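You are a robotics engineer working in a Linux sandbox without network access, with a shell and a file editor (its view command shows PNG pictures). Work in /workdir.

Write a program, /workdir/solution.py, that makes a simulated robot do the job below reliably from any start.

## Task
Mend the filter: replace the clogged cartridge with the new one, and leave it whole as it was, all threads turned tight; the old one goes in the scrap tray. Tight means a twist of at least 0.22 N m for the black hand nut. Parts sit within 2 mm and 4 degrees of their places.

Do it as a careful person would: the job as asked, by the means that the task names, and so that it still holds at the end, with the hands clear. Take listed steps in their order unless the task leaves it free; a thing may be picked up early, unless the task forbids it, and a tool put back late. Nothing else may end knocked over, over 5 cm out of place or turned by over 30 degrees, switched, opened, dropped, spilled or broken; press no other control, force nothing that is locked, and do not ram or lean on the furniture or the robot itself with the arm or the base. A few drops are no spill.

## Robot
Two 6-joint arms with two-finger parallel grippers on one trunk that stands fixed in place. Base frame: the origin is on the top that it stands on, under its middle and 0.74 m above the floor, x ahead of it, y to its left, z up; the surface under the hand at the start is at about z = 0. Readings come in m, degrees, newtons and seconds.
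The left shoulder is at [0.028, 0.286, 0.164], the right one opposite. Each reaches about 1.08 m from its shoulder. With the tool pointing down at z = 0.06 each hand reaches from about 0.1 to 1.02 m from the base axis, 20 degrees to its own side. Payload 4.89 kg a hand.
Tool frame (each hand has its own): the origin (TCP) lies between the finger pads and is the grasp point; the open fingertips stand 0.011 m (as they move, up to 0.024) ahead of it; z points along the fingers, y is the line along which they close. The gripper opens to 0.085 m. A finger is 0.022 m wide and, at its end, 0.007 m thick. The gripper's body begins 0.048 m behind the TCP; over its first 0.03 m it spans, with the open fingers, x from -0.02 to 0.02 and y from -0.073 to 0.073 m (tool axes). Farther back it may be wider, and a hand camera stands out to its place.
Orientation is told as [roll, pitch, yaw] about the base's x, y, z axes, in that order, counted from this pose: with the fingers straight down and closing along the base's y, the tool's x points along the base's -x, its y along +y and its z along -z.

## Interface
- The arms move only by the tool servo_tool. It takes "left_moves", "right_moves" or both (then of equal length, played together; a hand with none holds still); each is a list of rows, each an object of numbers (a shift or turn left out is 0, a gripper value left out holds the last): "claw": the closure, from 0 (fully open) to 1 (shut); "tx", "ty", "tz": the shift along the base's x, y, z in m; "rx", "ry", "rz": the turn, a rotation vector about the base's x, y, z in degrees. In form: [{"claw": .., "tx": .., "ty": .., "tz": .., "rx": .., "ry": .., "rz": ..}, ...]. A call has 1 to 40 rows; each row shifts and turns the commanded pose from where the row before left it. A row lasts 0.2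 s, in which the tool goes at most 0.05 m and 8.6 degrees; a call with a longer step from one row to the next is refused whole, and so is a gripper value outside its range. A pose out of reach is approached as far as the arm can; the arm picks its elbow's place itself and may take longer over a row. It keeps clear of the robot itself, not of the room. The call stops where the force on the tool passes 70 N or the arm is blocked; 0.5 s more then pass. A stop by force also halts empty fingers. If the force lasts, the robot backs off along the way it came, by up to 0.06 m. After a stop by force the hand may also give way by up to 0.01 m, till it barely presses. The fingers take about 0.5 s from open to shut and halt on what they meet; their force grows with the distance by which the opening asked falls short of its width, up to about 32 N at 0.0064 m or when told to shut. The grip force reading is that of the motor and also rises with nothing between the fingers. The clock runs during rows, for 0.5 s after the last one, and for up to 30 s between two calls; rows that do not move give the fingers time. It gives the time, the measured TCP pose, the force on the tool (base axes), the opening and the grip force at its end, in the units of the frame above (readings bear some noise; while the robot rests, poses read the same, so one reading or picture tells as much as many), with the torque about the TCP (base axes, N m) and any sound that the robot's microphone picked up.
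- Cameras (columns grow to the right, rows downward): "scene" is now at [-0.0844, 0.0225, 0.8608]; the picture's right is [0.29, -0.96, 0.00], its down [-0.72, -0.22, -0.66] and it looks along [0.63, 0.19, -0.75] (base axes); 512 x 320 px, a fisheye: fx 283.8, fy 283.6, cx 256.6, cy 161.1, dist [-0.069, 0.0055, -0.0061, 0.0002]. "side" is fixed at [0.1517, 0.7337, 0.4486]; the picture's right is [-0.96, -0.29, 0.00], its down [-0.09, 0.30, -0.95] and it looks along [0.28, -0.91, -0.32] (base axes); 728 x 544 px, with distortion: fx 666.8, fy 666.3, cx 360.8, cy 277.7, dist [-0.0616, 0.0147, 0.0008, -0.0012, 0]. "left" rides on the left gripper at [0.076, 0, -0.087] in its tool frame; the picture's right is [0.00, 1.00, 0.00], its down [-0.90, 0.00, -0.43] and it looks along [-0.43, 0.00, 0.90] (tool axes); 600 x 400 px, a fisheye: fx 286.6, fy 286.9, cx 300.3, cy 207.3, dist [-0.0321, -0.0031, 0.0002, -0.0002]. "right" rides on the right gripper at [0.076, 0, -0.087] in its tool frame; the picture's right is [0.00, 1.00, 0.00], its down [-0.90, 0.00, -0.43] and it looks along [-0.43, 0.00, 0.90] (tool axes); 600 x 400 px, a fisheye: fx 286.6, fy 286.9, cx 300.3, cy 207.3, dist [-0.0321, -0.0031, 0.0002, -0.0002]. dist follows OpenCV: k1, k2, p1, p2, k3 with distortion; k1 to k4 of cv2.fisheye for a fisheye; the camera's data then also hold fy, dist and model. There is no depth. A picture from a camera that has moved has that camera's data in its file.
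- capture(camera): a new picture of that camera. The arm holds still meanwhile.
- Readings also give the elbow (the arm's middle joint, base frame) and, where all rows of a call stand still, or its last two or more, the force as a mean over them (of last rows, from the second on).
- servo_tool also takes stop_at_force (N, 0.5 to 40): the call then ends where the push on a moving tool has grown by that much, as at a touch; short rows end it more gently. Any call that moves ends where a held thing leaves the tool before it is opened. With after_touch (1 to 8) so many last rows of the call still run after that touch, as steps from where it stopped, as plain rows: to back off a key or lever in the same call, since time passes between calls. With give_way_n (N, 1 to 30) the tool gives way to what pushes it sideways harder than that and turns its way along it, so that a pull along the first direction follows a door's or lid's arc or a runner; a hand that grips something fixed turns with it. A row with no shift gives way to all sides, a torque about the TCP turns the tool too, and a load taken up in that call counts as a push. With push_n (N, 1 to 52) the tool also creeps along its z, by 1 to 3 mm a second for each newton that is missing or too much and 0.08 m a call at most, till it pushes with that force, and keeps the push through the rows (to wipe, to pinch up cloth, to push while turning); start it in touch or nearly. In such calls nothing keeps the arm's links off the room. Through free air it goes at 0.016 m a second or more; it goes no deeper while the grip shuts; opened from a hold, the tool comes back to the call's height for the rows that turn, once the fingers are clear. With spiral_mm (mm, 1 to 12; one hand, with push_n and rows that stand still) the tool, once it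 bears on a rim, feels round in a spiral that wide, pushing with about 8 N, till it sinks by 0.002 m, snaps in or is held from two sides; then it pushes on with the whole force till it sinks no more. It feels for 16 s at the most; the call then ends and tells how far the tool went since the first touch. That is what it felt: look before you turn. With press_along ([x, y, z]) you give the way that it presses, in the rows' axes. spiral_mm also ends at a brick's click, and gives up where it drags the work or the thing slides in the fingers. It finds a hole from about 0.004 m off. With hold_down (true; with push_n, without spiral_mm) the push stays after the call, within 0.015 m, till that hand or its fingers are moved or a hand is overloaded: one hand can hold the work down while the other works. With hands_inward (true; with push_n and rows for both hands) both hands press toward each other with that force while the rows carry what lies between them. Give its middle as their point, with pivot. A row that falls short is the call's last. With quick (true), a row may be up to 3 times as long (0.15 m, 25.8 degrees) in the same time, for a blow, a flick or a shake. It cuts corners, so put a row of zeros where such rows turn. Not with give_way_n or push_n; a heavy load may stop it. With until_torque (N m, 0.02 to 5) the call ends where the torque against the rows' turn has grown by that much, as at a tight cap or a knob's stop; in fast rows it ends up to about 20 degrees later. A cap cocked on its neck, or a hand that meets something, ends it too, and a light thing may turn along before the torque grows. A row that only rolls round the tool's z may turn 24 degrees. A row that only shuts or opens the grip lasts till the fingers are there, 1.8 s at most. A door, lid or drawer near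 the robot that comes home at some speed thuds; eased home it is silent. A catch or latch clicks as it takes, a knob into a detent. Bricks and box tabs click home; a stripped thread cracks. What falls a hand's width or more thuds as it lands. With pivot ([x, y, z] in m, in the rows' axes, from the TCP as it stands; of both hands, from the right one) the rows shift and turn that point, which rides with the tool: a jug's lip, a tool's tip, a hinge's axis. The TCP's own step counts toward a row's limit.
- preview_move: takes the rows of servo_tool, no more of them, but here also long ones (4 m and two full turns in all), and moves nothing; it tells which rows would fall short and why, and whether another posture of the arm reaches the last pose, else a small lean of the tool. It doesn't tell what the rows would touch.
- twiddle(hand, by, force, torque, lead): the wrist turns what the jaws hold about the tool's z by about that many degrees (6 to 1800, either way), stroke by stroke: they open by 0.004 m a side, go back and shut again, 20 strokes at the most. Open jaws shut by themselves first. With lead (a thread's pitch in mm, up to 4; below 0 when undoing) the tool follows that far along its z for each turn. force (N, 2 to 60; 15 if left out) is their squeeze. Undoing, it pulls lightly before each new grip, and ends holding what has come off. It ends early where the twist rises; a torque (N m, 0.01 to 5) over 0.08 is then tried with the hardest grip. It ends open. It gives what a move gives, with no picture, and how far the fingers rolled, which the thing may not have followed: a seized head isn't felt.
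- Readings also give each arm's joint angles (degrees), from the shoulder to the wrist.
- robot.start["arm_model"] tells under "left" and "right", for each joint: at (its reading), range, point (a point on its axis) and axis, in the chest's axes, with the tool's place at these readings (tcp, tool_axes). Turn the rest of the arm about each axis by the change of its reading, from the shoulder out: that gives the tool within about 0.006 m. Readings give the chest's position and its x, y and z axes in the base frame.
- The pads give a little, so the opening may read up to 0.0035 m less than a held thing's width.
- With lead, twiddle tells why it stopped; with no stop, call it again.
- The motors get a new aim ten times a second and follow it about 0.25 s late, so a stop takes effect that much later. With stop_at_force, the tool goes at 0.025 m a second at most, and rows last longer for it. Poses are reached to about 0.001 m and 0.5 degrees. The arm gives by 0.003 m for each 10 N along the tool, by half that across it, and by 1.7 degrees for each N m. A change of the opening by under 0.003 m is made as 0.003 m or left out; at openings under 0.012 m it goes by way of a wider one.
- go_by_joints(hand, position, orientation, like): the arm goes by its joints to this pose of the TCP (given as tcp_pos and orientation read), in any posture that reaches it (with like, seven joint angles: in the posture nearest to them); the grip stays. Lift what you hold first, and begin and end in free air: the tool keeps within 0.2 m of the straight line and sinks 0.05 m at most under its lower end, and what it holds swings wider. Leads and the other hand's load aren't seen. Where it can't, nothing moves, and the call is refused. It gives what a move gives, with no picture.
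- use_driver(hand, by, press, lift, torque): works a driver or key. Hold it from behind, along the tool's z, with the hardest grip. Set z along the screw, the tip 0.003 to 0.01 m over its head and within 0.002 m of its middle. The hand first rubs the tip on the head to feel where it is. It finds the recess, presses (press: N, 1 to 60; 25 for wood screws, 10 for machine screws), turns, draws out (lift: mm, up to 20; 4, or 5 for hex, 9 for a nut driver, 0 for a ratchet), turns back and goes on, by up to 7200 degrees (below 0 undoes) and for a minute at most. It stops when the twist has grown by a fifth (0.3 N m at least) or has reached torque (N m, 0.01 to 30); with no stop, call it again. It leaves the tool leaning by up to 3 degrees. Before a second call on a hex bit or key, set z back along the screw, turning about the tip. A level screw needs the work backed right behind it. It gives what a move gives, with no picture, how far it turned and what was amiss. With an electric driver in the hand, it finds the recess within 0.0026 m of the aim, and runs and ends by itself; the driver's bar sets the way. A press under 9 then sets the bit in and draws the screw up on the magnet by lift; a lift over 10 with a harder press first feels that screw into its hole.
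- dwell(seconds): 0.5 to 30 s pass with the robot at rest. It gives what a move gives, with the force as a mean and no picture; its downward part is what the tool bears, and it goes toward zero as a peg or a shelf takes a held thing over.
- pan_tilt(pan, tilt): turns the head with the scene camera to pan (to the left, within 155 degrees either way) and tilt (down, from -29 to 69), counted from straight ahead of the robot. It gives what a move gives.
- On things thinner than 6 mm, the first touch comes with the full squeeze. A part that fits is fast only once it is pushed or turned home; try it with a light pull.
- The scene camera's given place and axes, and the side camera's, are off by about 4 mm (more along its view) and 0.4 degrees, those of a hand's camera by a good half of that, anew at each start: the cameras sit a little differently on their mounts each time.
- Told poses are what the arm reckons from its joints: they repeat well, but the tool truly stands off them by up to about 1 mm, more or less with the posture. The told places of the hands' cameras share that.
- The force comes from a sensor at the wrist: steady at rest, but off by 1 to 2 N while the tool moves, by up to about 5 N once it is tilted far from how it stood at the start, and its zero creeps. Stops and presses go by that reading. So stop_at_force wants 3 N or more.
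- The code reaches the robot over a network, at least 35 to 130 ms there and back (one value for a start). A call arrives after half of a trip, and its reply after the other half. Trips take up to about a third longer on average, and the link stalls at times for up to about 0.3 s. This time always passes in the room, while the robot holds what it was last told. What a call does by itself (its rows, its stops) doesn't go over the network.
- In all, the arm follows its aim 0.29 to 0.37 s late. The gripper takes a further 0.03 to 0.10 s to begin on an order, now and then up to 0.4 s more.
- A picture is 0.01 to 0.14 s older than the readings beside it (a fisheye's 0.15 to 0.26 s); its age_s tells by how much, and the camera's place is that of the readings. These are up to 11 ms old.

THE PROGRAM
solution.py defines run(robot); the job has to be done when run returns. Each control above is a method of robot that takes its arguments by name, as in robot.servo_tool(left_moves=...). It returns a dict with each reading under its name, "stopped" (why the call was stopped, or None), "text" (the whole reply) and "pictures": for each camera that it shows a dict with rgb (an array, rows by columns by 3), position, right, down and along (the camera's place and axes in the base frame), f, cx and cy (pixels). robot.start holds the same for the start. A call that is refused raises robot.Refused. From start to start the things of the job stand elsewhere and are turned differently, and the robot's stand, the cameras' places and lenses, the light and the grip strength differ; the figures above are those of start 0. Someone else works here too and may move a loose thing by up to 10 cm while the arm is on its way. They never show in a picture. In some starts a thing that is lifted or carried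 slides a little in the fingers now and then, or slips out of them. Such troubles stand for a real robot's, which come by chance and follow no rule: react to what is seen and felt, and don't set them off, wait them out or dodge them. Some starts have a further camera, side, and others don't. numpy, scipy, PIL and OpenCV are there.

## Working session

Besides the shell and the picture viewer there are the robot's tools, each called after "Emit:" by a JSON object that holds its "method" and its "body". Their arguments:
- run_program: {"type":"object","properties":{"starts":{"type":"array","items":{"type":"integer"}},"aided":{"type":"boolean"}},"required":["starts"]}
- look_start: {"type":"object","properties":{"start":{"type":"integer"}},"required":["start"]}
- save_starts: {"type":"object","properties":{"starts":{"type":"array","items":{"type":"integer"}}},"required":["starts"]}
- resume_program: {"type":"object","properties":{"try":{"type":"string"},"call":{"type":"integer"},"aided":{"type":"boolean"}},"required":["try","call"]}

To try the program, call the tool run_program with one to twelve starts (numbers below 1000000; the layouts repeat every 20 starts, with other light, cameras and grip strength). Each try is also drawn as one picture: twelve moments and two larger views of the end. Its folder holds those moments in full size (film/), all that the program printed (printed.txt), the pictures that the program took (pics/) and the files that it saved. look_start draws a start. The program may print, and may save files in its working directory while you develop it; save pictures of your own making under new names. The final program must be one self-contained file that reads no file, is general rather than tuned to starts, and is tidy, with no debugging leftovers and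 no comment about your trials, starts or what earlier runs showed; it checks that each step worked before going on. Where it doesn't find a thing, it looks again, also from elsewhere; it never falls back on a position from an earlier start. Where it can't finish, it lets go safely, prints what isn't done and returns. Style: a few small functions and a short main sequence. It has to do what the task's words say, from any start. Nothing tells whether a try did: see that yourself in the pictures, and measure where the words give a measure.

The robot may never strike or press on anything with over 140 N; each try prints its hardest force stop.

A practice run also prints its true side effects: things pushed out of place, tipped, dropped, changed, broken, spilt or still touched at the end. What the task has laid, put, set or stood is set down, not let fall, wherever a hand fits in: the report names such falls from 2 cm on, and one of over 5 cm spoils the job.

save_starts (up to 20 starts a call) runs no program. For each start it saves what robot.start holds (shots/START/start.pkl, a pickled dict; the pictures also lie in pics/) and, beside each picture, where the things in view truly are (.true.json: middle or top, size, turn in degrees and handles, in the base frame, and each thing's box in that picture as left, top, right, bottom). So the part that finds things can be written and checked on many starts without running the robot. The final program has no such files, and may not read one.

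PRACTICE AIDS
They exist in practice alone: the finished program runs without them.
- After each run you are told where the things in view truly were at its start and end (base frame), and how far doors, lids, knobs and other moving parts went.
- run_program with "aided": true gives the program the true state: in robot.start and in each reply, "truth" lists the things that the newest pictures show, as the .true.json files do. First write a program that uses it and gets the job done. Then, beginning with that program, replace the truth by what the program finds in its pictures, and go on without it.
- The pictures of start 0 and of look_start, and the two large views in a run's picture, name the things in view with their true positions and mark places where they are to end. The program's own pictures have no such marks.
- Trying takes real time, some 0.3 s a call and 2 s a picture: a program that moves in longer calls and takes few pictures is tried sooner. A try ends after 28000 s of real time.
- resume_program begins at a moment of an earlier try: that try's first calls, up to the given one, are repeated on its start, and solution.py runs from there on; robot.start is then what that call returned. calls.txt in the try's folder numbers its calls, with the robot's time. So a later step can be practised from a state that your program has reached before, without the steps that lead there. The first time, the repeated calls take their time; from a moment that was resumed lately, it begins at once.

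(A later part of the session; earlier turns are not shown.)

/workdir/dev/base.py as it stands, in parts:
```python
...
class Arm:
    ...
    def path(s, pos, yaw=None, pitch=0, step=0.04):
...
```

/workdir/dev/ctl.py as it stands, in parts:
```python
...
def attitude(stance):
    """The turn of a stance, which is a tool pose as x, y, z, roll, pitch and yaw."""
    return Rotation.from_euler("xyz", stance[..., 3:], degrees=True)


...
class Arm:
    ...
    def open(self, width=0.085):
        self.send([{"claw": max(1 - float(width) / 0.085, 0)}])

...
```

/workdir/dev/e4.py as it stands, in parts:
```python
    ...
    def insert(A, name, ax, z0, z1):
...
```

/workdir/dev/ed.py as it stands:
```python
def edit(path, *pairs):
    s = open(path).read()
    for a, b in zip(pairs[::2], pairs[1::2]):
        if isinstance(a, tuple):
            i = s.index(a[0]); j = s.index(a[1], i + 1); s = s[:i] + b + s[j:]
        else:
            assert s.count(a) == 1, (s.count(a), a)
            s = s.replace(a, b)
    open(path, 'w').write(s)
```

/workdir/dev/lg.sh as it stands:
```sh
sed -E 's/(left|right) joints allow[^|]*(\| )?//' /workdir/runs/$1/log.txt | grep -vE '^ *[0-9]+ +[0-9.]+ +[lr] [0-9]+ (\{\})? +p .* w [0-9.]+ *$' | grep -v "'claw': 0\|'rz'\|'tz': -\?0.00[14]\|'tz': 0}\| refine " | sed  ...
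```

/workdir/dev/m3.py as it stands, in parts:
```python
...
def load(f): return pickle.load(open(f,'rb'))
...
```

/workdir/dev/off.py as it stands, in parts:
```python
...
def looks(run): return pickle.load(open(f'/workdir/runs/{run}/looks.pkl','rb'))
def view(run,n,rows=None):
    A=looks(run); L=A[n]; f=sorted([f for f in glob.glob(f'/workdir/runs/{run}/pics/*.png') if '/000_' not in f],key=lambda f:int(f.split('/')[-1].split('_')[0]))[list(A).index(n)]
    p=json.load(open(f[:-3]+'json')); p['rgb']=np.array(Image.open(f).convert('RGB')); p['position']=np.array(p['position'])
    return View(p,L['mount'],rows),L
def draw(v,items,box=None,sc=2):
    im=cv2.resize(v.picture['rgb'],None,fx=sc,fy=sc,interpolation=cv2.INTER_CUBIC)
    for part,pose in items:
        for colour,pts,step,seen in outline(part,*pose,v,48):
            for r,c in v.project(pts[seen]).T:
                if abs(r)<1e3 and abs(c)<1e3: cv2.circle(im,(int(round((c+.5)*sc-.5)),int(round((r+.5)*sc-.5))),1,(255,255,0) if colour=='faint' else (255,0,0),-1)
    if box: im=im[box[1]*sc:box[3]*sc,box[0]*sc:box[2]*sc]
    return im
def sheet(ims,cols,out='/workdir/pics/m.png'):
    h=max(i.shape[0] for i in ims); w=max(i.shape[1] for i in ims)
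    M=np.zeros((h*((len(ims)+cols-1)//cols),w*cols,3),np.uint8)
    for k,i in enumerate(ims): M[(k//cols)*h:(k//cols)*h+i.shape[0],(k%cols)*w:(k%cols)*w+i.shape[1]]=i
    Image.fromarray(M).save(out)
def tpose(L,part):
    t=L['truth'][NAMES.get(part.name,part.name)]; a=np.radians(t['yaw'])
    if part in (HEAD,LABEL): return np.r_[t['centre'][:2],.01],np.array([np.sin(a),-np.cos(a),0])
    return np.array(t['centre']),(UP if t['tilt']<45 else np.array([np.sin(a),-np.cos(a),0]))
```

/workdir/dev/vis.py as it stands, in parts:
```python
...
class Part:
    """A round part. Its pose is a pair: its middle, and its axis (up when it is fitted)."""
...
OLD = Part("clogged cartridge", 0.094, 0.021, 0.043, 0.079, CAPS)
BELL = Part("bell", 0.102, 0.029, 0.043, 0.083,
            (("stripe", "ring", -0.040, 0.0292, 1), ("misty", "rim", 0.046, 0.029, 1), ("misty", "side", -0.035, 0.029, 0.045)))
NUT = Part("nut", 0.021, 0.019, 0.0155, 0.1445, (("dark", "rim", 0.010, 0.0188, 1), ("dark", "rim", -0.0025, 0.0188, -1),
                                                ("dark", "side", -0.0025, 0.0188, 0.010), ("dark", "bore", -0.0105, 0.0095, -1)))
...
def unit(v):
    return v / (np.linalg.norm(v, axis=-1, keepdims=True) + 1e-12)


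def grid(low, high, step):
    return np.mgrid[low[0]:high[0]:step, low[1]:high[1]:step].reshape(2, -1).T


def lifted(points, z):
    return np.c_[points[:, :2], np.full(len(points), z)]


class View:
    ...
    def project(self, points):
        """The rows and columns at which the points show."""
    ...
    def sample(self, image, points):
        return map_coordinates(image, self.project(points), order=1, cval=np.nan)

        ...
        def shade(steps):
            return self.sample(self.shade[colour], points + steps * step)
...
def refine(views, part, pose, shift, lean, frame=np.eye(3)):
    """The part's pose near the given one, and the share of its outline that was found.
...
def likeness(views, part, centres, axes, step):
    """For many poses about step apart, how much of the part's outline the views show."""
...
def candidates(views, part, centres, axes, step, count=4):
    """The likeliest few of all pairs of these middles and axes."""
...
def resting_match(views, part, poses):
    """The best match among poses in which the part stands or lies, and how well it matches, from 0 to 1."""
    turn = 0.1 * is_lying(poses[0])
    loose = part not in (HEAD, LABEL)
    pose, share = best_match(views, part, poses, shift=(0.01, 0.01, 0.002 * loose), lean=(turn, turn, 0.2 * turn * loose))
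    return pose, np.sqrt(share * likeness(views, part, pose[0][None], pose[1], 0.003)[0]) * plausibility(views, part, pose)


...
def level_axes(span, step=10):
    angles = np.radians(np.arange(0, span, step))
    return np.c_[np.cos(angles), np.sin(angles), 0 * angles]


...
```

Emit:
{"method": "run_program", "body": {"starts": [3,6,9,11,14,17,19,25], "aided": true}}

```text
start 3: the program ran to its end; ended at 979 s after 490 calls; force stops 0; side effects: none; picture: runs/016_start3/film.png
truly, at the start (base frame, m): water filter head middle [0.264, 0.037, 0.076], turned -87.0 degrees; new cartridge middle [0.32, 0.246, 0.057], turned -22.0 degrees; clear filter bell middle [0.264, 0.037, 0.083], turned -87.0 degrees; black hand nut middle [0.264, 0.037, 0.144], turned -87.0 degrees; clogged cartridge middle [0.264, 0.037, 0.079], turned -87.0 degrees; scrap tray top [0.323, -0.19, 0.003], turned -84.0 degrees; water filter leaflet middle [0.552, 0.1, 0.133], turned -93.0 degrees; scrap tray middle [0.323, -0.19, 0.015], turned -84.0 degrees; small green board middle [0.289, 0.258, 0.005], turned -103.0 degrees
truly, at the end (base frame, m): water filter head middle [0.264, 0.037, 0.076], turned -86.0 degrees; new cartridge middle [0.263, 0.037, 0.079], turned -99.0 degrees; clear filter bell middle [0.264, 0.038, 0.083], turned 93.0 degrees; black hand nut middle [0.264, 0.037, 0.145], turned 5.0 degrees; clogged cartridge middle [0.323, -0.19, 0.051], turned -89.0 degrees; scrap tray top [0.323, -0.19, 0.003], turned -84.0 degrees; water filter leaflet middle [0.552, 0.1, 0.133], turned -93.0 degrees; tall coffee glass middle [0.435, -0.57, 0.066], turned -90.0 degrees
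DROP clogged cartridge
Setback: the clogged cartridge slipped out of the fingers.
DROP new cartridge
Setback: the new cartridge slipped out of the fingers.
DROP bell
Setback: the bell slipped out of the fingers.
DROP nut
Setback: the nut slipped out of the fingers.
The nut took a twist of 0.41 N m.
The filter is mended.

start 6: the program ran to its end; ended at 1246 s after 653 calls; force stops 0; side effects: none; picture: runs/016_start6/film.png
truly, at the start (base frame, m): water filter head middle [0.312, 0.042, 0.076], turned -126.0 degrees; new cartridge middle [0.314, 0.24, 0.057], turned -52.0 degrees; clear filter bell middle [0.312, 0.042, 0.083], turned -126.0 degrees; black hand nut middle [0.312, 0.042, 0.144], turned -126.0 degrees; clogged cartridge middle [0.312, 0.042, 0.079], turned -126.0 degrees; scrap tray top [0.351, -0.179, 0.003], turned -88.0 degrees; water filter leaflet middle [0.596, 0.123, 0.133], turned -82.0 degrees; scrap tray middle [0.351, -0.179, 0.015], turned -88.0 degrees; small green board middle [0.349, 0.256, 0.005], turned -77.0 degrees
truly, at the end (base frame, m): 
DROP bell
Setback: the bell slipped out of the fingers.
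Setback: the bell is no longer under the hand.
Setback: the bell is no longer under the hand.
Setback: the bell is no longer under the hand.
DROP clogged cartridge
Setback: the clogged cartridge slipped out of the fingers.
DROP new cartridge
Setback: the new cartridge slipped out of the fingers.
DROP nut
Setback: the nut slipped out of the fingers.
The nut took a twist of 0.39 N m.
The filter is mended.

start 9: the program ran to its end; ended at 1019 s after 459 calls; force stops 0; side effects: none; picture: runs/016_start9/film.png
truly, at the start (base frame, m): water filter head middle [0.244, 0.007, 0.076], turned -104.0 degrees; new cartridge middle [0.329, 0.186, 0.057], turned -146.0 degrees; clear filter bell middle [0.244, 0.007, 0.083], turned -104.0 degrees; black hand nut middle [0.244, 0.007, 0.144], turned -104.0 degrees; clogged cartridge middle [0.244, 0.007, 0.079], turned -104.0 degrees; scrap tray top [0.312, -0.2, 0.003], turned -100.0 degrees; water filter leaflet middle [0.558, 0.093, 0.133], turned -85.0 degrees; small green board middle [0.292, 0.229, 0.005], turned -88.0 degrees; scrap tray middle [0.312, -0.2, 0.015], turned -100.0 degrees
truly, at the end (base frame, m): water filter head middle [0.244, 0.007, 0.076], turned -104.0 degrees; new cartridge middle [0.329, 0.186, 0.057], turned -146.0 degrees; clear filter bell middle [0.12, 0.121, 0.051], turned -119.0 degrees; black hand nut middle [0.16, -0.138, 0.011], turned 173.0 degrees; clogged cartridge middle [0.244, 0.006, 0.079], turned -104.0 degrees; scrap tray top [0.312, -0.2, 0.003], turned -100.0 degrees; water filter leaflet middle [0.558, 0.093, 0.133], turned -85.0 degrees; tall coffee glass middle [0.435, -0.57, 0.066], turned -90.0 degrees
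Setback: the bell is nowhere to be seen.
Setback: the bell is not on the filter.
Setback: the bell is nowhere to be seen.
Setback: the bell is not on the filter.
Setback: the bell is nowhere to be seen.
Setback: the bell is not on the filter.
Setback: the bell is nowhere to be seen.
Setback: the bell is not on the filter.
Not done: take the bell off; put the clogged cartridge in the scrap tray; fit the new cartridge; put the bell back; screw the nut tight; make sure that the clogged cartridge is still in the tray.

start 11: the program ran to its end; ended at 1375 s after 711 calls; force stops 0; side effects: none; picture: runs/016_start11/film.png
truly, at the start (base frame, m): water filter head middle [0.352, 0.073, 0.076], turned -73.0 degrees; new cartridge middle [0.289, 0.292, 0.057], turned 24.0 degrees; clear filter bell middle [0.352, 0.073, 0.083], turned -73.0 degrees; black hand nut middle [0.352, 0.073, 0.144], turned -73.0 degrees; clogged cartridge middle [0.352, 0.073, 0.079], turned -73.0 degrees; scrap tray top [0.327, -0.144, 0.003], turned -112.0 degrees; water filter leaflet middle [0.544, 0.189, 0.133], turned -89.0 degrees; scrap tray middle [0.327, -0.144, 0.015], turned -112.0 degrees
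truly, at the end (base frame, m): 
DROP clogged cartridge
Setback: the clogged cartridge slipped out of the fingers.
DROP new cartridge
Setback: the new cartridge slipped out of the fingers.
DROP bell
Setback: the bell slipped out of the fingers.
DROP nut
Setback: the nut slipped out of the fingers.
The nut took a twist of 0.36 N m.
The filter is mended.

start 14: the program ran to its end; ended at 1242 s after 660 calls; force stops 0; side effects: none; picture: runs/016_start14/film.png
truly, at the start (base frame, m): water filter head middle [0.339, -0.053, 0.076], turned -67.0 degrees; new cartridge middle [0.284, 0.135, 0.057], turned -38.0 degrees; clear filter bell middle [0.339, -0.053, 0.083], turned -67.0 degrees; black hand nut middle [0.339, -0.053, 0.144], turned -67.0 degrees; clogged cartridge middle [0.339, -0.053, 0.079], turned -67.0 degrees; scrap tray top [0.338, -0.28, 0.003], turned -76.0 degrees; water filter leaflet middle [0.606, -0.032, 0.133], turned -91.0 degrees; small green board middle [0.354, 0.156, 0.005], turned -89.0 degrees; tall coffee glass middle [0.485, -0.67, 0.066], turned -90.0 degrees
truly, at the end (base frame, m): 
DROP clogged cartridge
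Setback: the clogged cartridge slipped out of the fingers.
DROP new cartridge
Setback: the new cartridge slipped out of the fingers.
DROP bell
Setback: the bell slipped out of the fingers.
DROP nut
Setback: the nut slipped out of the fingers.
Setback: the nut is not on the filter.
The nut took a twist of 0.33 N m.
The filter is mended.

start 17: the program ran to its end; ended at 1133 s after 580 calls; force stops 0; side effects: filter old was dropped, not set down; picture: runs/016_start17/film.png
truly, at the start (base frame, m): water filter head middle [0.287, 0.049, 0.076], turned -64.0 degrees; new cartridge middle [0.386, 0.204, 0.057], turned -155.0 degrees; clear filter bell middle [0.287, 0.049, 0.083], turned -64.0 degrees; black hand nut middle [0.287, 0.049, 0.144], turned -64.0 degrees; clogged cartridge middle [0.287, 0.049, 0.079], turned -64.0 degrees; scrap tray top [0.343, -0.174, 0.003], turned -62.0 degrees; water filter leaflet middle [0.616, 0.132, 0.133], turned -93.0 degrees; scrap tray middle [0.343, -0.174, 0.015], turned -62.0 degrees; small green board middle [0.335, 0.243, 0.005], turned -96.0 degrees
truly, at the end (base frame, m): water filter head middle [0.287, 0.049, 0.076], turned -64.0 degrees; new cartridge middle [0.287, 0.048, 0.079], turned 141.0 degrees; clear filter bell middle [0.288, 0.048, 0.083], turned 82.0 degrees; black hand nut middle [0.287, 0.049, 0.145], turned 109.0 degrees; clogged cartridge middle [0.345, -0.174, 0.051], turned 78.0 degrees; scrap tray top [0.343, -0.174, 0.003], turned -62.0 degrees; water filter leaflet middle [0.616, 0.132, 0.133], turned -93.0 degrees; tall coffee glass middle [0.485, -0.57, 0.066], turned -90.0 degrees
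DROP bell
Setback: the bell slipped out of the fingers.
Setback: the bell is nowhere to be seen.
Setback: the bell is not on the filter.
DROP clogged cartridge
Setback: the clogged cartridge slipped out of the fingers.
Setback: the bell is no longer under the hand.
The nut took a twist of 0.46 N m.
The filter is mended.

start 19: the program ran to its end; ended at 1507 s after 783 calls; force stops 0; side effects: none; picture: runs/016_start19/film.png
truly, at the start (base frame, m): water filter head middle [0.239, 0.051, 0.076], turned -109.0 degrees; new cartridge middle [0.397, 0.263, 0.057], turned -119.0 degrees; clear filter bell middle [0.239, 0.051, 0.083], turned -109.0 degrees; black hand nut middle [0.239, 0.051, 0.144], turned -109.0 degrees; clogged cartridge middle [0.239, 0.051, 0.079], turned -109.0 degrees; scrap tray top [0.369, -0.19, 0.003], turned -83.0 degrees; water filter leaflet middle [0.61, 0.182, 0.133], turned -90.0 degrees; small green board middle [0.385, 0.274, 0.005], turned -92.0 degrees; scrap tray middle [0.369, -0.19, 0.015], turned -83.0 degrees
truly, at the end (base frame, m): 
DROP clogged cartridge
Setback: the clogged cartridge slipped out of the fingers.
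DROP new cartridge
Setback: the new cartridge slipped out of the fingers.
DROP bell
Setback: the bell slipped out of the fingers.
Setback: the nut is no longer under the hand.
DROP nut
Setback: the nut slipped out of the fingers.
The nut took a twist of 0.39 N m.
The filter is mended.

start 25: the program ran to its end; ended at 699 s after 368 calls; force stops 0; side effects: none; picture: runs/016_start25/film.png
truly, at the start (base frame, m): water filter head middle [0.332, 0.096, 0.076], turned -83.0 degrees; new cartridge middle [0.141, 0.197, 0.021], turned -12.0 degrees; clear filter bell middle [0.332, 0.096, 0.083], turned -83.0 degrees; black hand nut middle [0.332, 0.096, 0.144], turned -83.0 degrees; clogged cartridge middle [0.332, 0.096, 0.079], turned -83.0 degrees; scrap tray top [0.345, -0.083, 0.003], turned -95.0 degrees; water filter leaflet middle [0.608, 0.137, 0.133], turned -92.0 degrees; small green board middle [0.34, 0.31, 0.005], turned -90.0 degrees; scrap tray middle [0.345, -0.083, 0.015], turned -95.0 degrees
truly, at the end (base frame, m): water filter head middle [0.332, 0.095, 0.076], turned -83.0 degrees; new cartridge middle [0.141, 0.197, 0.021], turned -12.0 degrees; clear filter bell middle [0.181, -0.102, 0.029], turned -150.0 degrees; black hand nut middle [0.088, -0.028, 0.011], turned -153.0 degrees; clogged cartridge middle [0.333, 0.096, 0.079], turned -84.0 degrees; scrap tray top [0.345, -0.085, 0.003], turned -94.0 degrees; tall coffee glass middle [0.485, -0.52, 0.066], turned -90.0 degrees; water filter leaflet middle [0.608, 0.137, 0.133], turned -92.0 degrees; glass holder middle [0.39, -0.497, 0.035], turned -90.0 degrees
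Setback: the bell slipped out of the fingers.
DROP bell
Setback: the bell slipped out of the fingers.
Setback: the bell is no longer under the hand.
Setback: the bell is no longer under the hand.
Setback: the bell is no longer under the hand.
Setback: the bell is no longer under the hand.
Setback: the bell is no longer under the hand.
Setback: the bell is no longer under the hand.
Not done: take the bell off; put the clogged cartridge in the scrap tray; fit the new cartridge; put the bell back; screw the nut tight; make sure that the clogged cartridge is still in the tray.
```

```bash
cd /workdir; sh dev/lg.sh 016_start9 | grep -A22 "> set_down bell" | cut -c1-180; echo; sh dev/lg.sh 016_start25 | grep -B7 "no longer" | head -34 | cut -c1-180; echo; sh dev/lg.sh 016_start6 | grep -B5 "no longer" | cut -c1-180;  echo; sh dev/lg.sh 016_start17 | grep -B5 "no longer" | cut -c1-180; echo; sh dev/lg.sh 016_start19 | grep -B5 "no longer" | cut -c1-180
```

```text
 136 268.8 > set_down bell
 139 276.5 l 15 saf6 p [120.0 120.0 123.0] [0.0, 0.0, -29.9] F [1.1, 0.2, -0.3] w 0.058 
 141 277.5 hold bell [0.57, 0.6, 0.45, 0.46, 0.44, 0.4] [ 0.1 -0.0 -42.8] [-0.2 0.0] -> [ 0.8 -0.3 -41.8] [-0.2 0.1] | [120.5 119.3 81.3] ax [-0.1 0.2] ERR [ 0.5 -0.7 1.3] tilt 0
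 143 282.3 l 15 saf4 p [119.6 120.9 94.3] [0.3, 0.4, -29.9] F [1.2, 0.8, 1.0] w 0.058 TOUCH
 146 286.1 > stand_up bell
 146 286.1 > locate bell
 149 292.7 match bell 0.52 [120.9 121.8 56.5] ERR [0.9 0.8 5.5] tilt 0
 149 292.7 > survey
 155 304.8 match bell 0.47 [118.2 115.9 59.0] ERR [-1.8 -5.1 8.0] tilt 0
 155 304.8 match bell 0.37 [231.5 169.8 55.7] ERR [111.5 48.8 4.7] tilt 0
 155 304.8 match bell 0.29 [463.5 264.3 56.4] ERR [343.5 143.3 5.4] tilt 0
 155 304.8 match bell 0.30 [441.9 221.5 54.1] ERR [321.9 100.5 3.1] tilt 0
 155 304.8 match bell 0.42 [115.1 116.3 58.3] ax (0, -90) ERR [-4.9 -4.7 7.3] tilt 0
 155 304.8 match bell 0.42 [233.3 169.8 54.0] ax (0, -90) ERR [113.3 48.8 3.0] tilt 0
 155 304.8 match bell 0.52 [468.9 266.6 53.7] ax (0, -90) ERR [348.9 145.6 2.7] tilt 0
 155 304.8 match bell 0.43 [449.9 224.4 59.1] ax (0, -90) ERR [329.9 103.4 8.1] tilt 0
 155 304.8 match bell 0.51 [464.1 240.4 30.5] ax (94, 0) ERR [344.1 119.4 -20.5] tilt 0
 155 304.8 match bell 0.40 [462.6 263.3 30.6] ax (92, -1) ERR [342.6 142.3 -20.4] tilt 0
 155 304.8 match bell 0.55 [465.7 229.1 29.3] ax (94, -1) ERR [345.7 108.1 -21.7] tilt 0
 155 304.8 match bell 0.34 [ 290.4 -159.8 26.5] ax (170, 0) ERR [ 170.4 -280.8 -24.5] tilt 0
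 155 304.8 search bell 4 9.3s
 158 319.7 match bell 0.35 [472.5 233.4 26.7] ax (94, -1) ERR [352.5 112.4 -24.3] tilt 0
 161 323.0 match bell 0.25 [470.1 265.8 53.7] ax (0, -90) ERR [350.1 144.8 2.7] tilt 0

 191 334.7 > change_arms
 193 339.3 preview: (row 9: the arm would meet the other arm; short by 0.026 m and 0.0 deg
 194 339.3 > take_up bell
 197 352.6 r 27 saf6 p [223.9 203.6 67.3] [-0.4, -0.3, 166.6] F [-0.2, 0.2, 0.5] w 0.0742 
 199 353.5 match bell 0.53 [223.2 208.0 20.1] ax (165, 3) ERR [-2.8 -1.0 -8.9] tilt 90
 201 358.0 r 9 saf6 p [222.9 208.1 26.5] [-0.2, 0.2, 167.1] F [0.3, 0.5, 0.6] w 0.0742 
 203 358.8 match bell 0.53 [234.7 205.0 22.1] ax (164, 5) ERR [ 8.7 -4.0 -6.9] tilt 90
 203 358.8 !! Trouble('the bell is no longer under the hand') [222.9 208.1 26.6 -0.2 0.2 167.1] 
--
 255 459.4 match bell 0.59 [ 181.3 -100.9 31.9] ax (120, 0) ERR [0.3 1.1 2.9] tilt 90
 258 462.2 match bell 0.62 [ 181.9 -101.2 33.2] ax (120, 0) ERR [0.9 0.8 4.2] tilt 90
 259 462.2 > take_up bell
 262 474.1 r 28 saf6 p [156.8 -57.8 60.2] [-0.8, 55.1, 119.3] F [-0.2, -2.5, -1.2] w 0.0742 
 264 474.9 match bell 0.58 [ 181.4 -101.6 28.1] ax (120, 0) ERR [ 0.4 0.4 -0.9] tilt 90
 266 479.3 r 8 saf6 p [172.5 -85.4 38.6] [0.4, 54.9, 120.7] F [-0.2, -1.9, -1.1] w 0.0742 
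 268 480.1 match bell 0.52 [ 182.1 -101.7 27.7] ax (120, 1) ERR [ 1.1 0.3 -1.3] tilt 90
 268 480.1 !! Trouble('the bell is no longer under the hand') [172.4 -85.2 38.6 0.3 54.9 120.7] 
--
 277 495.9 match bell 0.58 [ 463.3 -446.5 26.7] ax (-179, -1) ERR [ 282.3 -344.5 -2.3] tilt 90
 277 495.9 search bell 4 9.4s
 280 512.5 match bell 0.57 [174.7 -99.1 25.2] ax (115, 3) ERR [-6.3 2.9 -3.8] tilt 90
 283 515.3 match bell 0.63 [175.2 -97.7 24.4] ax (117, 7) ERR [-5.8 4.3 -4.6] tilt 90
 284 515.3 > take_up bell
 287 527.4 r 29 saf6 p [153.1 -52.8 55.8] [0.8, 54.9, 116.9] F [-0.2, -2.0, -0.9] w 0.0742 
 289 528.3 match bell 0.52 [ 188.9 -108.6 20.7] ax (118, 6) ERR [ 7.9 -6.6 -8.3] tilt 90
 289 528.3 !! Trouble('the bell is no longer under the hand') [153.0 -52.8 55.9 0.8 54.9 116.9] 
--
 301 560.0 match bell 0.60 [ 181.6 -101.0 31.9] ax (120, 0) ERR [0.6 1.0 2.9] tilt 90
 304 562.9 match bell 0.59 [ 181.9 -101.2 33.1] ax (120, 0) ERR [0.9 0.8 4.1] tilt 90
 305 562.9 > take_up bell
 308 574.8 r 28 saf6 p [156.5 -56.6 60.1] [-0.2, 55.0, 120.2] F [0.4, -2.1, -1.1] w 0.0742 
 310 575.7 match bell 0.56 [ 182.0 -102.7 26.7] ax (120, 0) ERR [ 1.0 -0.7 -2.3] tilt 90
 312 580.2 r 9 saf6 p [172.5 -87.1 38.5] [-0.1, 55.1, 120.0] F [0.3, -2.1, -1.3] w 0.0742 
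 314 581.0 match bell 0.52 [ 182.1 -101.7 27.8] ax (120, 1) ERR [ 1.1 0.3 -1.2] tilt 90

 171 311.0 > take_up bell
 174 321.1 l 26 saf6 p [109.0 19.5 68.2] [0.2, -0.1, 156.9] F [0.7, -0.1, 0.5] w 0.0745 
 176 322.0 match bell 0.55 [100.8 22.3 17.6] ax (157, -1) ERR [-12.2 2.3 -11.4] tilt 90
 178 326.5 l 8 saf6 p [101.2 22.2 29.0] [0.1, -0.1, 156.9] F [0.0, 0.2, 0.2] w 0.0745 
 180 327.4 match bell 0.54 [108.2 19.6 20.4] ax (157, 2) ERR [-4.8 -0.4 -8.6] tilt 90
 180 327.4 !! Trouble('the bell is no longer under the hand') [ 101.2 22.2 29.1 0.1 -0.1 -203.1] 
--
 201 366.5 > take_up bell
 204 376.6 l 26 saf6 p [109.2 19.7 67.8] [0.2, -0.4, 157.0] F [-0.2, 0.6, 0.6] w 0.0745 
 206 377.5 match bell 0.55 [108.8 19.4 18.4] ax (157, 0) ERR [ -4.2 -0.6 -10.6] tilt 90
 208 381.9 l 8 saf6 p [109.1 19.6 28.6] [0.0, 0.1, 157.0] F [0.1, 0.3, 0.4] w 0.0745 
 210 382.9 match bell 0.51 [108.8 19.5 20.8] ax (157, 2) ERR [-4.2 -0.5 -8.2] tilt 90
 210 382.9 !! Trouble('the bell is no longer under the hand') [ 109.1 19.7 28.6 0.0 0.1 -203.0] 
--
 260 463.8 match bell 0.69 [158.9 111.5 19.0] ax (-179, -1) ERR [ -4.1 -2.5 -10.0] tilt 90
 263 466.7 match bell 0.70 [158.2 111.3 17.5] ax (-179, -1) ERR [ -4.8 -2.7 -11.5] tilt 90
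 264 466.7 > take_up bell
 267 479.2 l 31 saf6 p [107.8 110.0 46.6] [0.0, 55.0, -178.7] F [1.1, 2.1, 1.5] w 0.0745 
 269 480.1 match bell 0.53 [170.5 112.5 16.3] ax (-179, -2) ERR [ 7.5 -1.5 -12.7] tilt 90
 269 480.1 !! Trouble('the bell is no longer under the hand') [ 107.8 110.1 46.6 0.0 55.0 -178.7] 

 433 830.1 > locate bell
 436 836.6 match bell 0.57 [165.1 117.2 50.8] ERR [ 0.1 -0.8 -0.2] tilt 0
 437 836.6 > take_up bell
 440 843.2 r 13 saf6 p [165.4 117.0 134.2] [0.2, 0.0, 180.0] F [-0.2, 0.8, 0.5] w 0.0745 
 442 844.0 match bell 0.23 [154.6 131.2 50.5] ERR [20.6 89.2 -0.5] tilt 0
 442 844.0 !! Trouble('the bell is no longer under the hand') [165.4 117.0 134.3 0.2 0.0 180.0] 

 497 917.0 > locate nut
 500 924.0 match nut 1.00 [180.2 -99.2 10.7] ERR [ 1.2 -1.2 -0.3] tilt 0
 501 924.0 > take_up nut
 504 933.9 l 27 saf6 p [180.5 -98.6 66.1] [0.0, 0.0, -179.8] F [-1.0, 0.8, 1.1] w 0.054 
 506 934.8 match nut 0.18 [189.9 -86.7 10.8] ERR [-1.1 82.3 -0.2] tilt 0
 506 934.8 !! Trouble('the nut is no longer under the hand') [ 180.5 -98.6 66.2 0.0 0.0 -179.8] 
```

```bash
cd /workdir && sh dev/lg.sh 016_start17 | grep -A60 "DROP clogged" | grep -v "match.* 0\.[0-4][0-9] " | cut -c1-170
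```

```text
 322 651.6 DROP clogged cartridge [ 345.1 -176.2 288.0]
 323 652.4 !! Trouble('the clogged cartridge slipped out of the fingers') [ 345.1 -176.2 288.0 0.0 0.0 30.0] 
 323 652.4 > recover
 327 657.3 > scrap clogged cartridge
 327 657.3 > find_tray
 331 660.4 patch 1.0746046511627907 (344.4000244140625, -174.80001831054688) [0.343, -0.174, 0.015]
 331 660.4 > stand_up clogged cartridge
 331 660.4 > locate clogged cartridge
 331 660.4 > survey
 337 668.3 match clogged cartridge 0.66 [ 313.9 -221.1 36.5] ax (105, -7) ERR [ 0.9 -0.1 -1.5] tilt 73
 337 668.3 match clogged cartridge 0.90 [ 313.8 -222.9 37.3] ax (-77, 17) ERR [ 0.8 -1.9 -0.7] tilt 73
 337 668.3 match clogged cartridge 0.50 [451.3 224.1 38.5] ax (-160, 24) ERR [138.3 445.1 0.5] tilt 73
 337 668.3 search clogged cartridge 3 6.5s
 340 679.8 match clogged cartridge 0.94 [ 312.7 -222.0 36.6] ax (-77, 16) ERR [-0.3 -1.0 -1.4] tilt 73
 341 679.8 > take_up clogged cartridge
 344 690.1 r 24 saf6 p [ 323.1 -266.2 83.4] [-0.3, 45.2, -77.1] F [-1.0, -2.3, 1.8] w 0.0585 
 346 691.0 match clogged cartridge 0.95 [ 312.7 -221.8 36.2] ax (-77, 17) ERR [-0.3 -0.8 -1.8] tilt 73
 348 695.0 r 8 saf6 p [ 316.6 -238.6 54.7] [-0.4, 45.1, -77.1] F [-1.0, -2.7, 2.0] w 0.0585 
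 350 695.8 match clogged cartridge 0.83 [ 313.0 -221.8 36.3] ax (-77, 17) ERR [-0.0 -0.8 -1.7] tilt 73
 351 697.7 r 1 {'claw': 1} p [ 316.6 -238.8 54.8] [-0.4, 45.1, -77.1] F [-0.9, -2.2, 1.8] w 0.0413 
 351 697.7 > set_down clogged cartridge
 354 709.2 r 20 saf6 p [ 134.0 -149.4 100.1] [0.2, -27.9, -60.0] F [1.5, 2.7, -2.9] w 0.0413 
 356 710.0 hold clogged cartridge [0.86, 0.86, 0.66, 0.66, 0.42, 0.14] [ 0.8 0.0 -25.4] [26.8 0.0] -> [ 1.0 -0.8 -26.4] [26.8 0.0] | [ 139.9 -161.2 77.4] ax [-0.1 -0.1] E
 358 714.3 r 14 saf4 p [ 133.8 -147.7 69.8] [0.2, -27.9, -60.0] F [1.8, 3.2, -1.8] w 0.0413 TOUCH
 361 717.6 > locate clogged cartridge
 365 727.8 match clogged cartridge 0.87 [ 135.8 -158.1 41.7] ERR [-3.2 -1.1 -5.3] tilt 0
 368 730.5 match clogged cartridge 0.84 [ 134.7 -157.9 40.0] ERR [-4.3 -0.9 -7.0] tilt 0
 371 733.1 match clogged cartridge 0.86 [ 134.6 -158.2 40.1] ERR [-4.4 -1.2 -6.9] tilt 0
 372 733.1 > take_up clogged cartridge
 375 740.2 r 15 saf6 p [ 134.5 -158.4 123.8] [-0.1, -0.5, 149.9] F [0.2, 0.5, 0.6] w 0.0585 
 377 741.0 match clogged cartridge 0.90 [ 138.3 -157.9 45.4] ERR [-0.7 -0.9 -1.6] tilt 0
 379 745.3 r 9 saf6 p [ 137.8 -157.9 82.9] [0.0, 0.2, 149.9] F [0.1, 0.8, 0.7] w 0.0585 
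 381 746.1 match clogged cartridge 0.86 [ 138.1 -158.1 45.8] ERR [-0.9 -1.1 -1.2] tilt 0
 382 748.0 r 1 {'claw': 1} p [ 137.8 -157.9 83.2] [0.0, 0.2, 149.9] F [0.1, 0.8, 0.5] w 0.0413 
 382 748.0 > set_down clogged cartridge
 385 756.4 r 17 saf6 p [ 344.4 -175.0 117.9] [0.2, 0.0, 150.2] F [-0.1, 0.8, -0.1] w 0.0413 
 387 757.2 hold clogged cartridge [0.76, 0.77, 0.76, 0.56, 0.56, 0.32] [ -0.2 0.0 -37.3] [-0.2 0.0] -> [ -0.3 0.9 -37.3] [-0.2 0.0] | [ 344.1 -176.2 80.5] ax [0.4 0.1] ER
 389 761.7 r 14 saf4 p [ 344.7 -173.8 87.2] [0.0, 0.3, 149.9] F [-0.1, 0.7, 0.3] w 0.0408 TOUCH
 392 764.9 > find_tray
 396 771.4 patch 1.1170232558139535 (343.7440490722656, -175.713623046875) [0.343, -0.174, 0.015]
 396 771.4 > locate clogged cartridge
 399 777.4 match clogged cartridge 0.87 [ 345.3 -175.0 50.1] ERR [ 0.3 -1.0 -0.9] tilt 0
 399 777.4 > refit new cartridge
 399 777.4 > stand_up new cartridge
 399 777.4 > locate new cartridge
 402 782.0 match new cartridge 0.88 [386.3 203.6 55.2] ERR [ 0.3 -0.4 -1.8] tilt 0
 405 784.7 match new cartridge 0.86 [385.9 203.5 55.3] ERR [-0.1 -0.5 -1.7] tilt 0
 406 784.7 > take_up new cartridge
 409 791.2 r 12 saf6 p [385.9 203.4 138.9] [-0.1, -0.2, 89.7] F [0.0, 0.7, 0.4] w 0.058 
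 411 792.1 match new cartridge 0.91 [385.8 203.2 56.3] ERR [-0.2 -0.8 -0.7] tilt 0
 413 796.3 r 9 saf6 p [385.9 203.4 98.8] [-0.1, -0.2, 89.7] F [-0.1, 0.2, 0.5] w 0.058 
 415 797.1 match new cartridge 0.86 [386.0 203.4 56.2] ERR [-0.0 -0.6 -0.8] tilt 0
```

```bash
cd /workdir && cat > dev/v3.py <<'EOF'
exec(open('/workdir/dev/off.py').read())
ims=[]
for run,n,ax in (('016_start9',149,None),('016_start17',436,None),('016_start25',258,120),('016_start25',199,166),('016_start25',268,120),('016_start6',176,157),('016_start6',263,-179),('016_start6',269,-179)):
    v,L=view(run,n); p=tpose(L,BELL)
    if ax is not None: p=(p[0],level_axes(360,1)[ax])
    r,c=v.project(p[0]).astype(int); h=int(0.062*287/np.linalg.norm(p[0]-v.eye)); r=min(max(r,h),400-h); c=min(max(c,h),600-h)
    ims.append(cv2.resize(draw(v,[(BELL,p)],(c-h,r-h,c+h,r+h),3),(380,380),interpolation=cv2.INTER_AREA))
sheet(ims,4)
EOF
python3 dev/v3.py
```

```text
(no output)
```

View /workdir/pics/m.png

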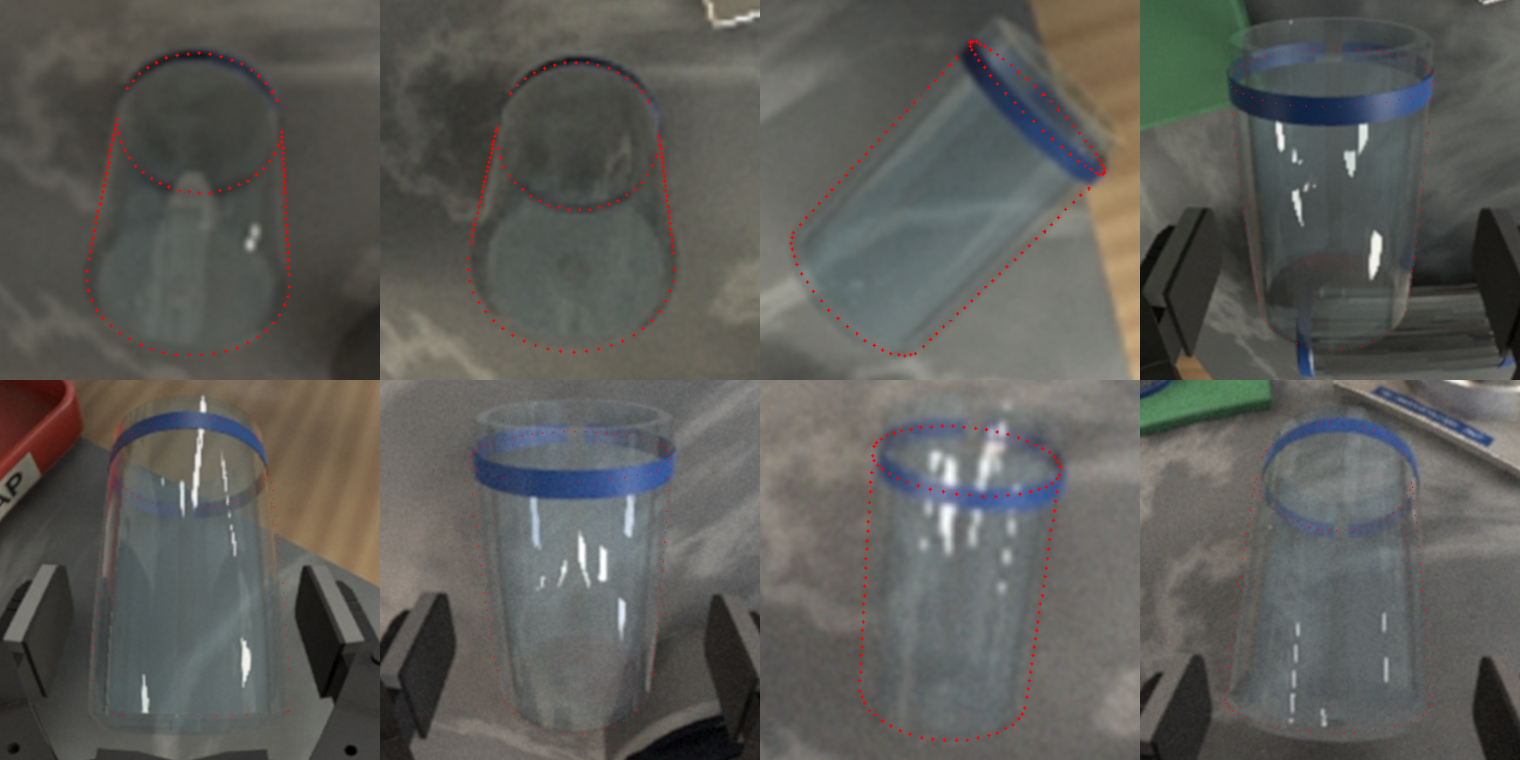

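```bash
cd /workdir && cp dev/vis.py dev/vis_016.py && cp dev/ctl.py dev/ctl_016.py && cat > dev/v9.py <<'EOF'
exec(open('/workdir/dev/off.py').read())
for run,n,ax in (('016_start25',258,120),('016_start25',199,166),('016_start25',268,120),('016_start6',176,157),('016_start6',263,-179),('016_start6',269,-179)):
    v,L=view(run,n); c=tpose(L,BELL)[0]; a=level_axes(360,1)[ax]
    f=unit(np.cross(a,np.cross(v.eye-c,a))); zs=np.arange(-.05,-.025,.0002)
    s=v.sample(v.shade['blue'],c+np.outer(zs,a)+.0295*unit(f+0.4*np.cross(a,f))); m=zs[s>(s.max()+np.percentile(s,20))/2]
    print(run,n,m.min().round(4),m.max().round(4),s.max().round(2))
EOF
python3 dev/v9.py; sed -n 108,150p dev/vis.py
```

```text
016_start25 258 -0.0428 -0.0354 0.33
016_start25 199 -0.05 -0.0358 0.32
016_start25 268 -0.0424 -0.0356 0.4
016_start6 176 -0.05 -0.0364 0.4
016_start6 263 -0.0434 -0.0364 0.34
016_start6 269 -0.0414 -0.0344 0.48
        image, ways = self.shade[colour], np.arange(16) * np.pi / 8
        if colour == "stripe":
            shifts = np.round(3 * np.c_[np.sin(ways), np.cos(ways)]).astype(int)
            change = image - [np.maximum(np.roll(image, by, (0, 1)), np.roll(image, -by, (0, 1))) for by in shifts]
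        else:
            down, right = (cv2.Sobel(image, cv2.CV_32F, *order, scale=0.25) for order in ((0, 1), (1, 0)))
            facing = np.cos(np.arctan2(down, right) - ways[:, None, None])
            change = np.hypot(down, right) * ((np.abs(facing) if colour == "faint" else facing) > 0.93)
        if colour == "blue":
            change *= cv2.dilate(self.tint["blue"], np.ones((5, 5))) > 1.08
        disc = cv2.getStructuringElement(cv2.MORPH_ELLIPSE, (2 * slack + 1,) * 2)
        return np.array([cv2.blur(cv2.dilate(clear, disc), (3, 3)) for clear in np.clip(change / CLEAR_EDGE[colour], 0, 1)])


def outline(part, centre, axis, view, count):
    """Points on a part's edges, for one pose or many. Yields for each edge: its colour, the points,
    a step of one pixel across the edge into the colour, and which points are in sight.
    A rim bounds an end face, a bore pierces it, a seam is a cap's inner edge, a ring on clear plastic shows all round,
    and a side is the wall's silhouette from z to end."""
    centre, axis = centre[..., None, :], axis[..., None, :]
    height = np.sum((view.eye - centre) * axis, -1, keepdims=True)
    out = view.eye - centre - height * axis
    front, flank = unit(out), np.cross(axis, unit(out))
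    turn = (np.arange(count)[:, None] + 0.5) * 2 * np.pi / count
    for colour, shape, z, r, end in part.edges:
        graze = np.minimum(r / np.linalg.norm(out, axis=-1, keepdims=True), 1)
        if shape == "side":
            radial = graze * front + np.sign(np.sin(turn)) * np.sqrt(1 - graze ** 2) * flank
            seen = (graze < 0.8) & ((end - z) / np.hypot(1, height * graze / r) > 0.009)
            z, along, inward = z + (end - z) * np.abs(turn / np.pi - 1), axis, -radial
        elif shape == "oblong":
            cos, sin, beside = np.cos(turn), np.sin(turn), np.cross(UP, axis)
            size, long = np.maximum(np.abs(cos), np.abs(sin)), np.abs(cos) > np.abs(sin)
            z, radial = z + end * cos / size, beside * sin / size
            along, inward, seen = np.where(long, beside, axis), np.where(long, -cos * axis, -radial), True
        else:
            radial = np.cos(turn) * front + np.sin(turn) * flank
            along, wall, face = np.cross(axis, radial), np.cos(turn) > graze, end * (height - z) > 0
            inward, seen = {"rim": (-radial - end * axis, wall ^ face), "seam": (end * axis, wall),
                            "bore": (radial, end * (height - z) * graze > 0.4 * r),
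                            "ring": (radial, r * np.abs(np.cos(turn) / graze - 1) > 0.15 * np.abs(height - z))}[shape]
        points = centre + z * axis + r * radial
        ray = points - view.eye
```

```bash
cd /workdir && python3 - <<'EOF'
import sys; sys.path.insert(0,'dev')
from ed import edit
edit('dev/vis.py',
'''            inward, seen = {"rim"''','''            pixels = BAND * r * np.abs(np.cos(turn) / graze - 1) * view.picture["f"] / ((r / graze) ** 2 + (height - z) ** 2)
            inward, seen = {"rim"''',
'''"ring": (radial, r * np.abs(np.cos(turn) / graze - 1) > 0.15 * np.abs(height - z))}[shape]''',
'''"band": (end * axis, pixels > WIDE), "ring": (radial, (1 < pixels) & (pixels <= WIDE))}[shape]''',
('BELL = Part(','NUT = Part'),'''BAND = 0.007  # the width of the bell's blue band
WIDE = 4
BELL = Part("bell", 0.102, 0.029, 0.043, 0.083, (
    ("misty", "rim", 0.046, 0.029, 1), ("misty", "side", -0.035, 0.029, 0.045), ("stripe", "ring", -0.039, 0.0292, 1),
    ("blue", "band", -0.039 - BAND / 2, 0.0292, 1), ("blue", "band", -0.039 + BAND / 2, 0.0292, -1)))
''')
EOF
cat > dev/v4.py <<'EOF'
import os; os.environ['OMP_NUM_THREADS']='1'; os.environ['OPENBLAS_NUM_THREADS']='1'
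exec(open('/workdir/dev/off.py').read())
import dataclasses
def collect():
    C=[]
    for run in sorted(os.listdir('runs')):
        if not os.path.exists(f'runs/{run}/looks.pkl'): continue
        A=looks(run); cnt={}
        for n,L in A.items():
            t=L['truth'].get('clear filter bell')
            if not t or 'survey' in L['by']: continue
            p=tpose(L,BELL); d=np.linalg.norm(p[0][:2]-L['stance'][:2]); h=L['stance'][2]
            if L['load']=='bell' and 'check_hold' in L['by'] and abs(L['stance'][4])<5 and t['tilt']<5: kind='held'
            elif p[0][2]<.06 and not L['load'] and d<(.15 if h>.2 else .06) and ({'locate','over_part','take_up'}&set(L['by'])): kind=('far' if h>.15 else 'near')+('-lying' if t['tilt']>45 else '')
            else: continue
            key=(kind,tuple(np.round(p[0],2)),round(h*30))
            if key in cnt: continue
            cnt[key]=1; v,_=view(run,n)
            if not 40<v.project(p[0])[0]<(290 if h>.2 else 400): continue
            if kind=='held':
                fr=attitude(L['stance']).as_matrix(); p=(p[0],fr@L['hold'][1])
            if 'lying' in kind:
                ax=level_axes(360,1); s=np.array([likeness([v],BELL,p[0][None],a,.003)[0] for a in ax]); s=sum(np.roll(s,k) for k in range(-2,3)); p=(p[0],ax[s.argmax()])
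            C.append((kind,run,n,p))
    pickle.dump(C,open('dev/bell.pkl','wb'))
if len(sys.argv)>1: collect()
C=pickle.load(open('dev/bell.pkl','rb'))
def test(name,tweak=lambda v:None):
    R={}; rng=np.random.default_rng(0); print(name)
    for kind,run,n,p in C:
        v,L=view(run,n); tweak(v); fr=attitude(L['stance']).as_matrix()
        if kind=='held': s,sh=refine([v],BELL,(L['stance'][:3]+fr@[0,0,L['hold'][0][2]],p[1]),(0.003,0.001,0.003),0.001,fr); ab=0
        else:
            def q(pose):
                centres = pose[0] + lifted(grid((-0.012, -0.012), (0.013, 0.013), 0.003), 0)
                return resting_match([v], BELL, [pose, *candidates([v], BELL, centres, pose[1][None], 0.003, 2)])
            s,sh=q((p[0]+rng.normal(0,.0015,3),p[1])); a=rng.uniform(0,6.28); ab=q((p[0]+rng.uniform(.035,.06)*np.r_[np.cos(a),np.sin(a),0],p[1]))[1]
        R.setdefault(kind,[]).append([sh,*((s[0]-p[0])@fr*1000),ab])
    np.set_printoptions(precision=2)
    for k in sorted(R):
        a=np.array(R[k]); print('  %-10s'%k,len(a),'q',np.percentile(a[:,0],[0,10,50]),'abs %.2f'%a[:,4].max(),'err',a[:,1:4].mean(0),a[:,1:4].std(0),'max %.1f'%np.abs(a[:,1:4]).max())
def ch(v):
    rgb = cv2.GaussianBlur(v.picture["rgb"].astype(np.float32), (0, 0), 0.7) + 10
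    return np.moveaxis(rgb,2,0)
def logf(v): r,g,b=ch(v); v.shade['faint']=np.log(r+g+b)
def logs(v): r,g,b=ch(v); logf(v); v.shade['stripe']=(0.5*np.log(b)-np.log(r))
def logs2(v): r,g,b=ch(v); logf(v); v.shade['stripe']=np.log(b/r)*.75
exec(open('dev/v4t.py').read())
EOF
echo "test('band'); test('logs',logs); test('logs2',logs2)" > dev/v4t.py; time python3 dev/v4.py 1
```

```text
band
  far        18 q [0.51 0.54 0.67] abs 0.39 err [ 0.90  0.22 -0.29] [1.60 0.92 2.95] max 8.9
  far-lying  7 q [0.64 0.65 0.73] abs 0.32 err [ 0.55  0.07 -1.33] [1.87 0.74 3.75] max 7.9
  held       35 q [0.36 0.50 0.61] abs 0.00 err [ 0.70 -0.11  0.56] [0.90 0.56 2.21] max 8.2
  near       32 q [0.51 0.60 0.65] abs 0.39 err [0.77 0.20 0.27] [1.22 0.73 0.61] max 3.4
  near-lying 16 q [0.59 0.65 0.75] abs 0.40 err [ 0.16 -0.15 -1.28] [0.34 0.87 1.76] max 7.1
logs
  far        18 q [0.63 0.69 0.77] abs 0.43 err [ 0.89  0.01 -1.03] [1.44 0.81 2.10] max 6.4
  far-lying  7 q [0.67 0.68 0.74] abs 0.34 err [ 0.62  0.03 -1.60] [1.92 0.74 3.82] max 8.4
  held       35 q [0.48 0.52 0.65] abs 0.00 err [ 0.75 -0.11  0.60] [0.89 0.55 1.97] max 8.3
  near       32 q [0.53 0.62 0.71] abs 0.45 err [0.73 0.19 0.13] [1.21 0.73 0.69] max 3.2
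  near-lying 16 q [0.62 0.66 0.76] abs 0.40 err [ 0.15 -0.15 -1.21] [0.33 0.88 1.77] max 7.1
logs2
  far        18 q [0.58 0.59 0.69] abs 0.40 err [ 1.09  0.20 -0.70] [1.53 0.87 2.80] max 9.0
  far-lying  7 q [0.65 0.66 0.75] abs 0.31 err [ 0.58  0.10 -1.51] [1.89 0.78 3.81] max 8.4
  held       35 q [0.38 0.52 0.63] abs 0.00 err [ 0.73 -0.11  0.52] [0.90 0.56 2.19] max 8.2
  near       32 q [0.54 0.61 0.67] abs 0.43 err [0.81 0.19 0.21] [1.22 0.73 0.60] max 3.5
  near-lying 16 q [0.61 0.65 0.76] abs 0.40 err [ 0.15 -0.15 -1.23] [0.34 0.89 1.81] max 7.2
real	2m58.321s
user	2m41.502s
sys	0m4.770s
```

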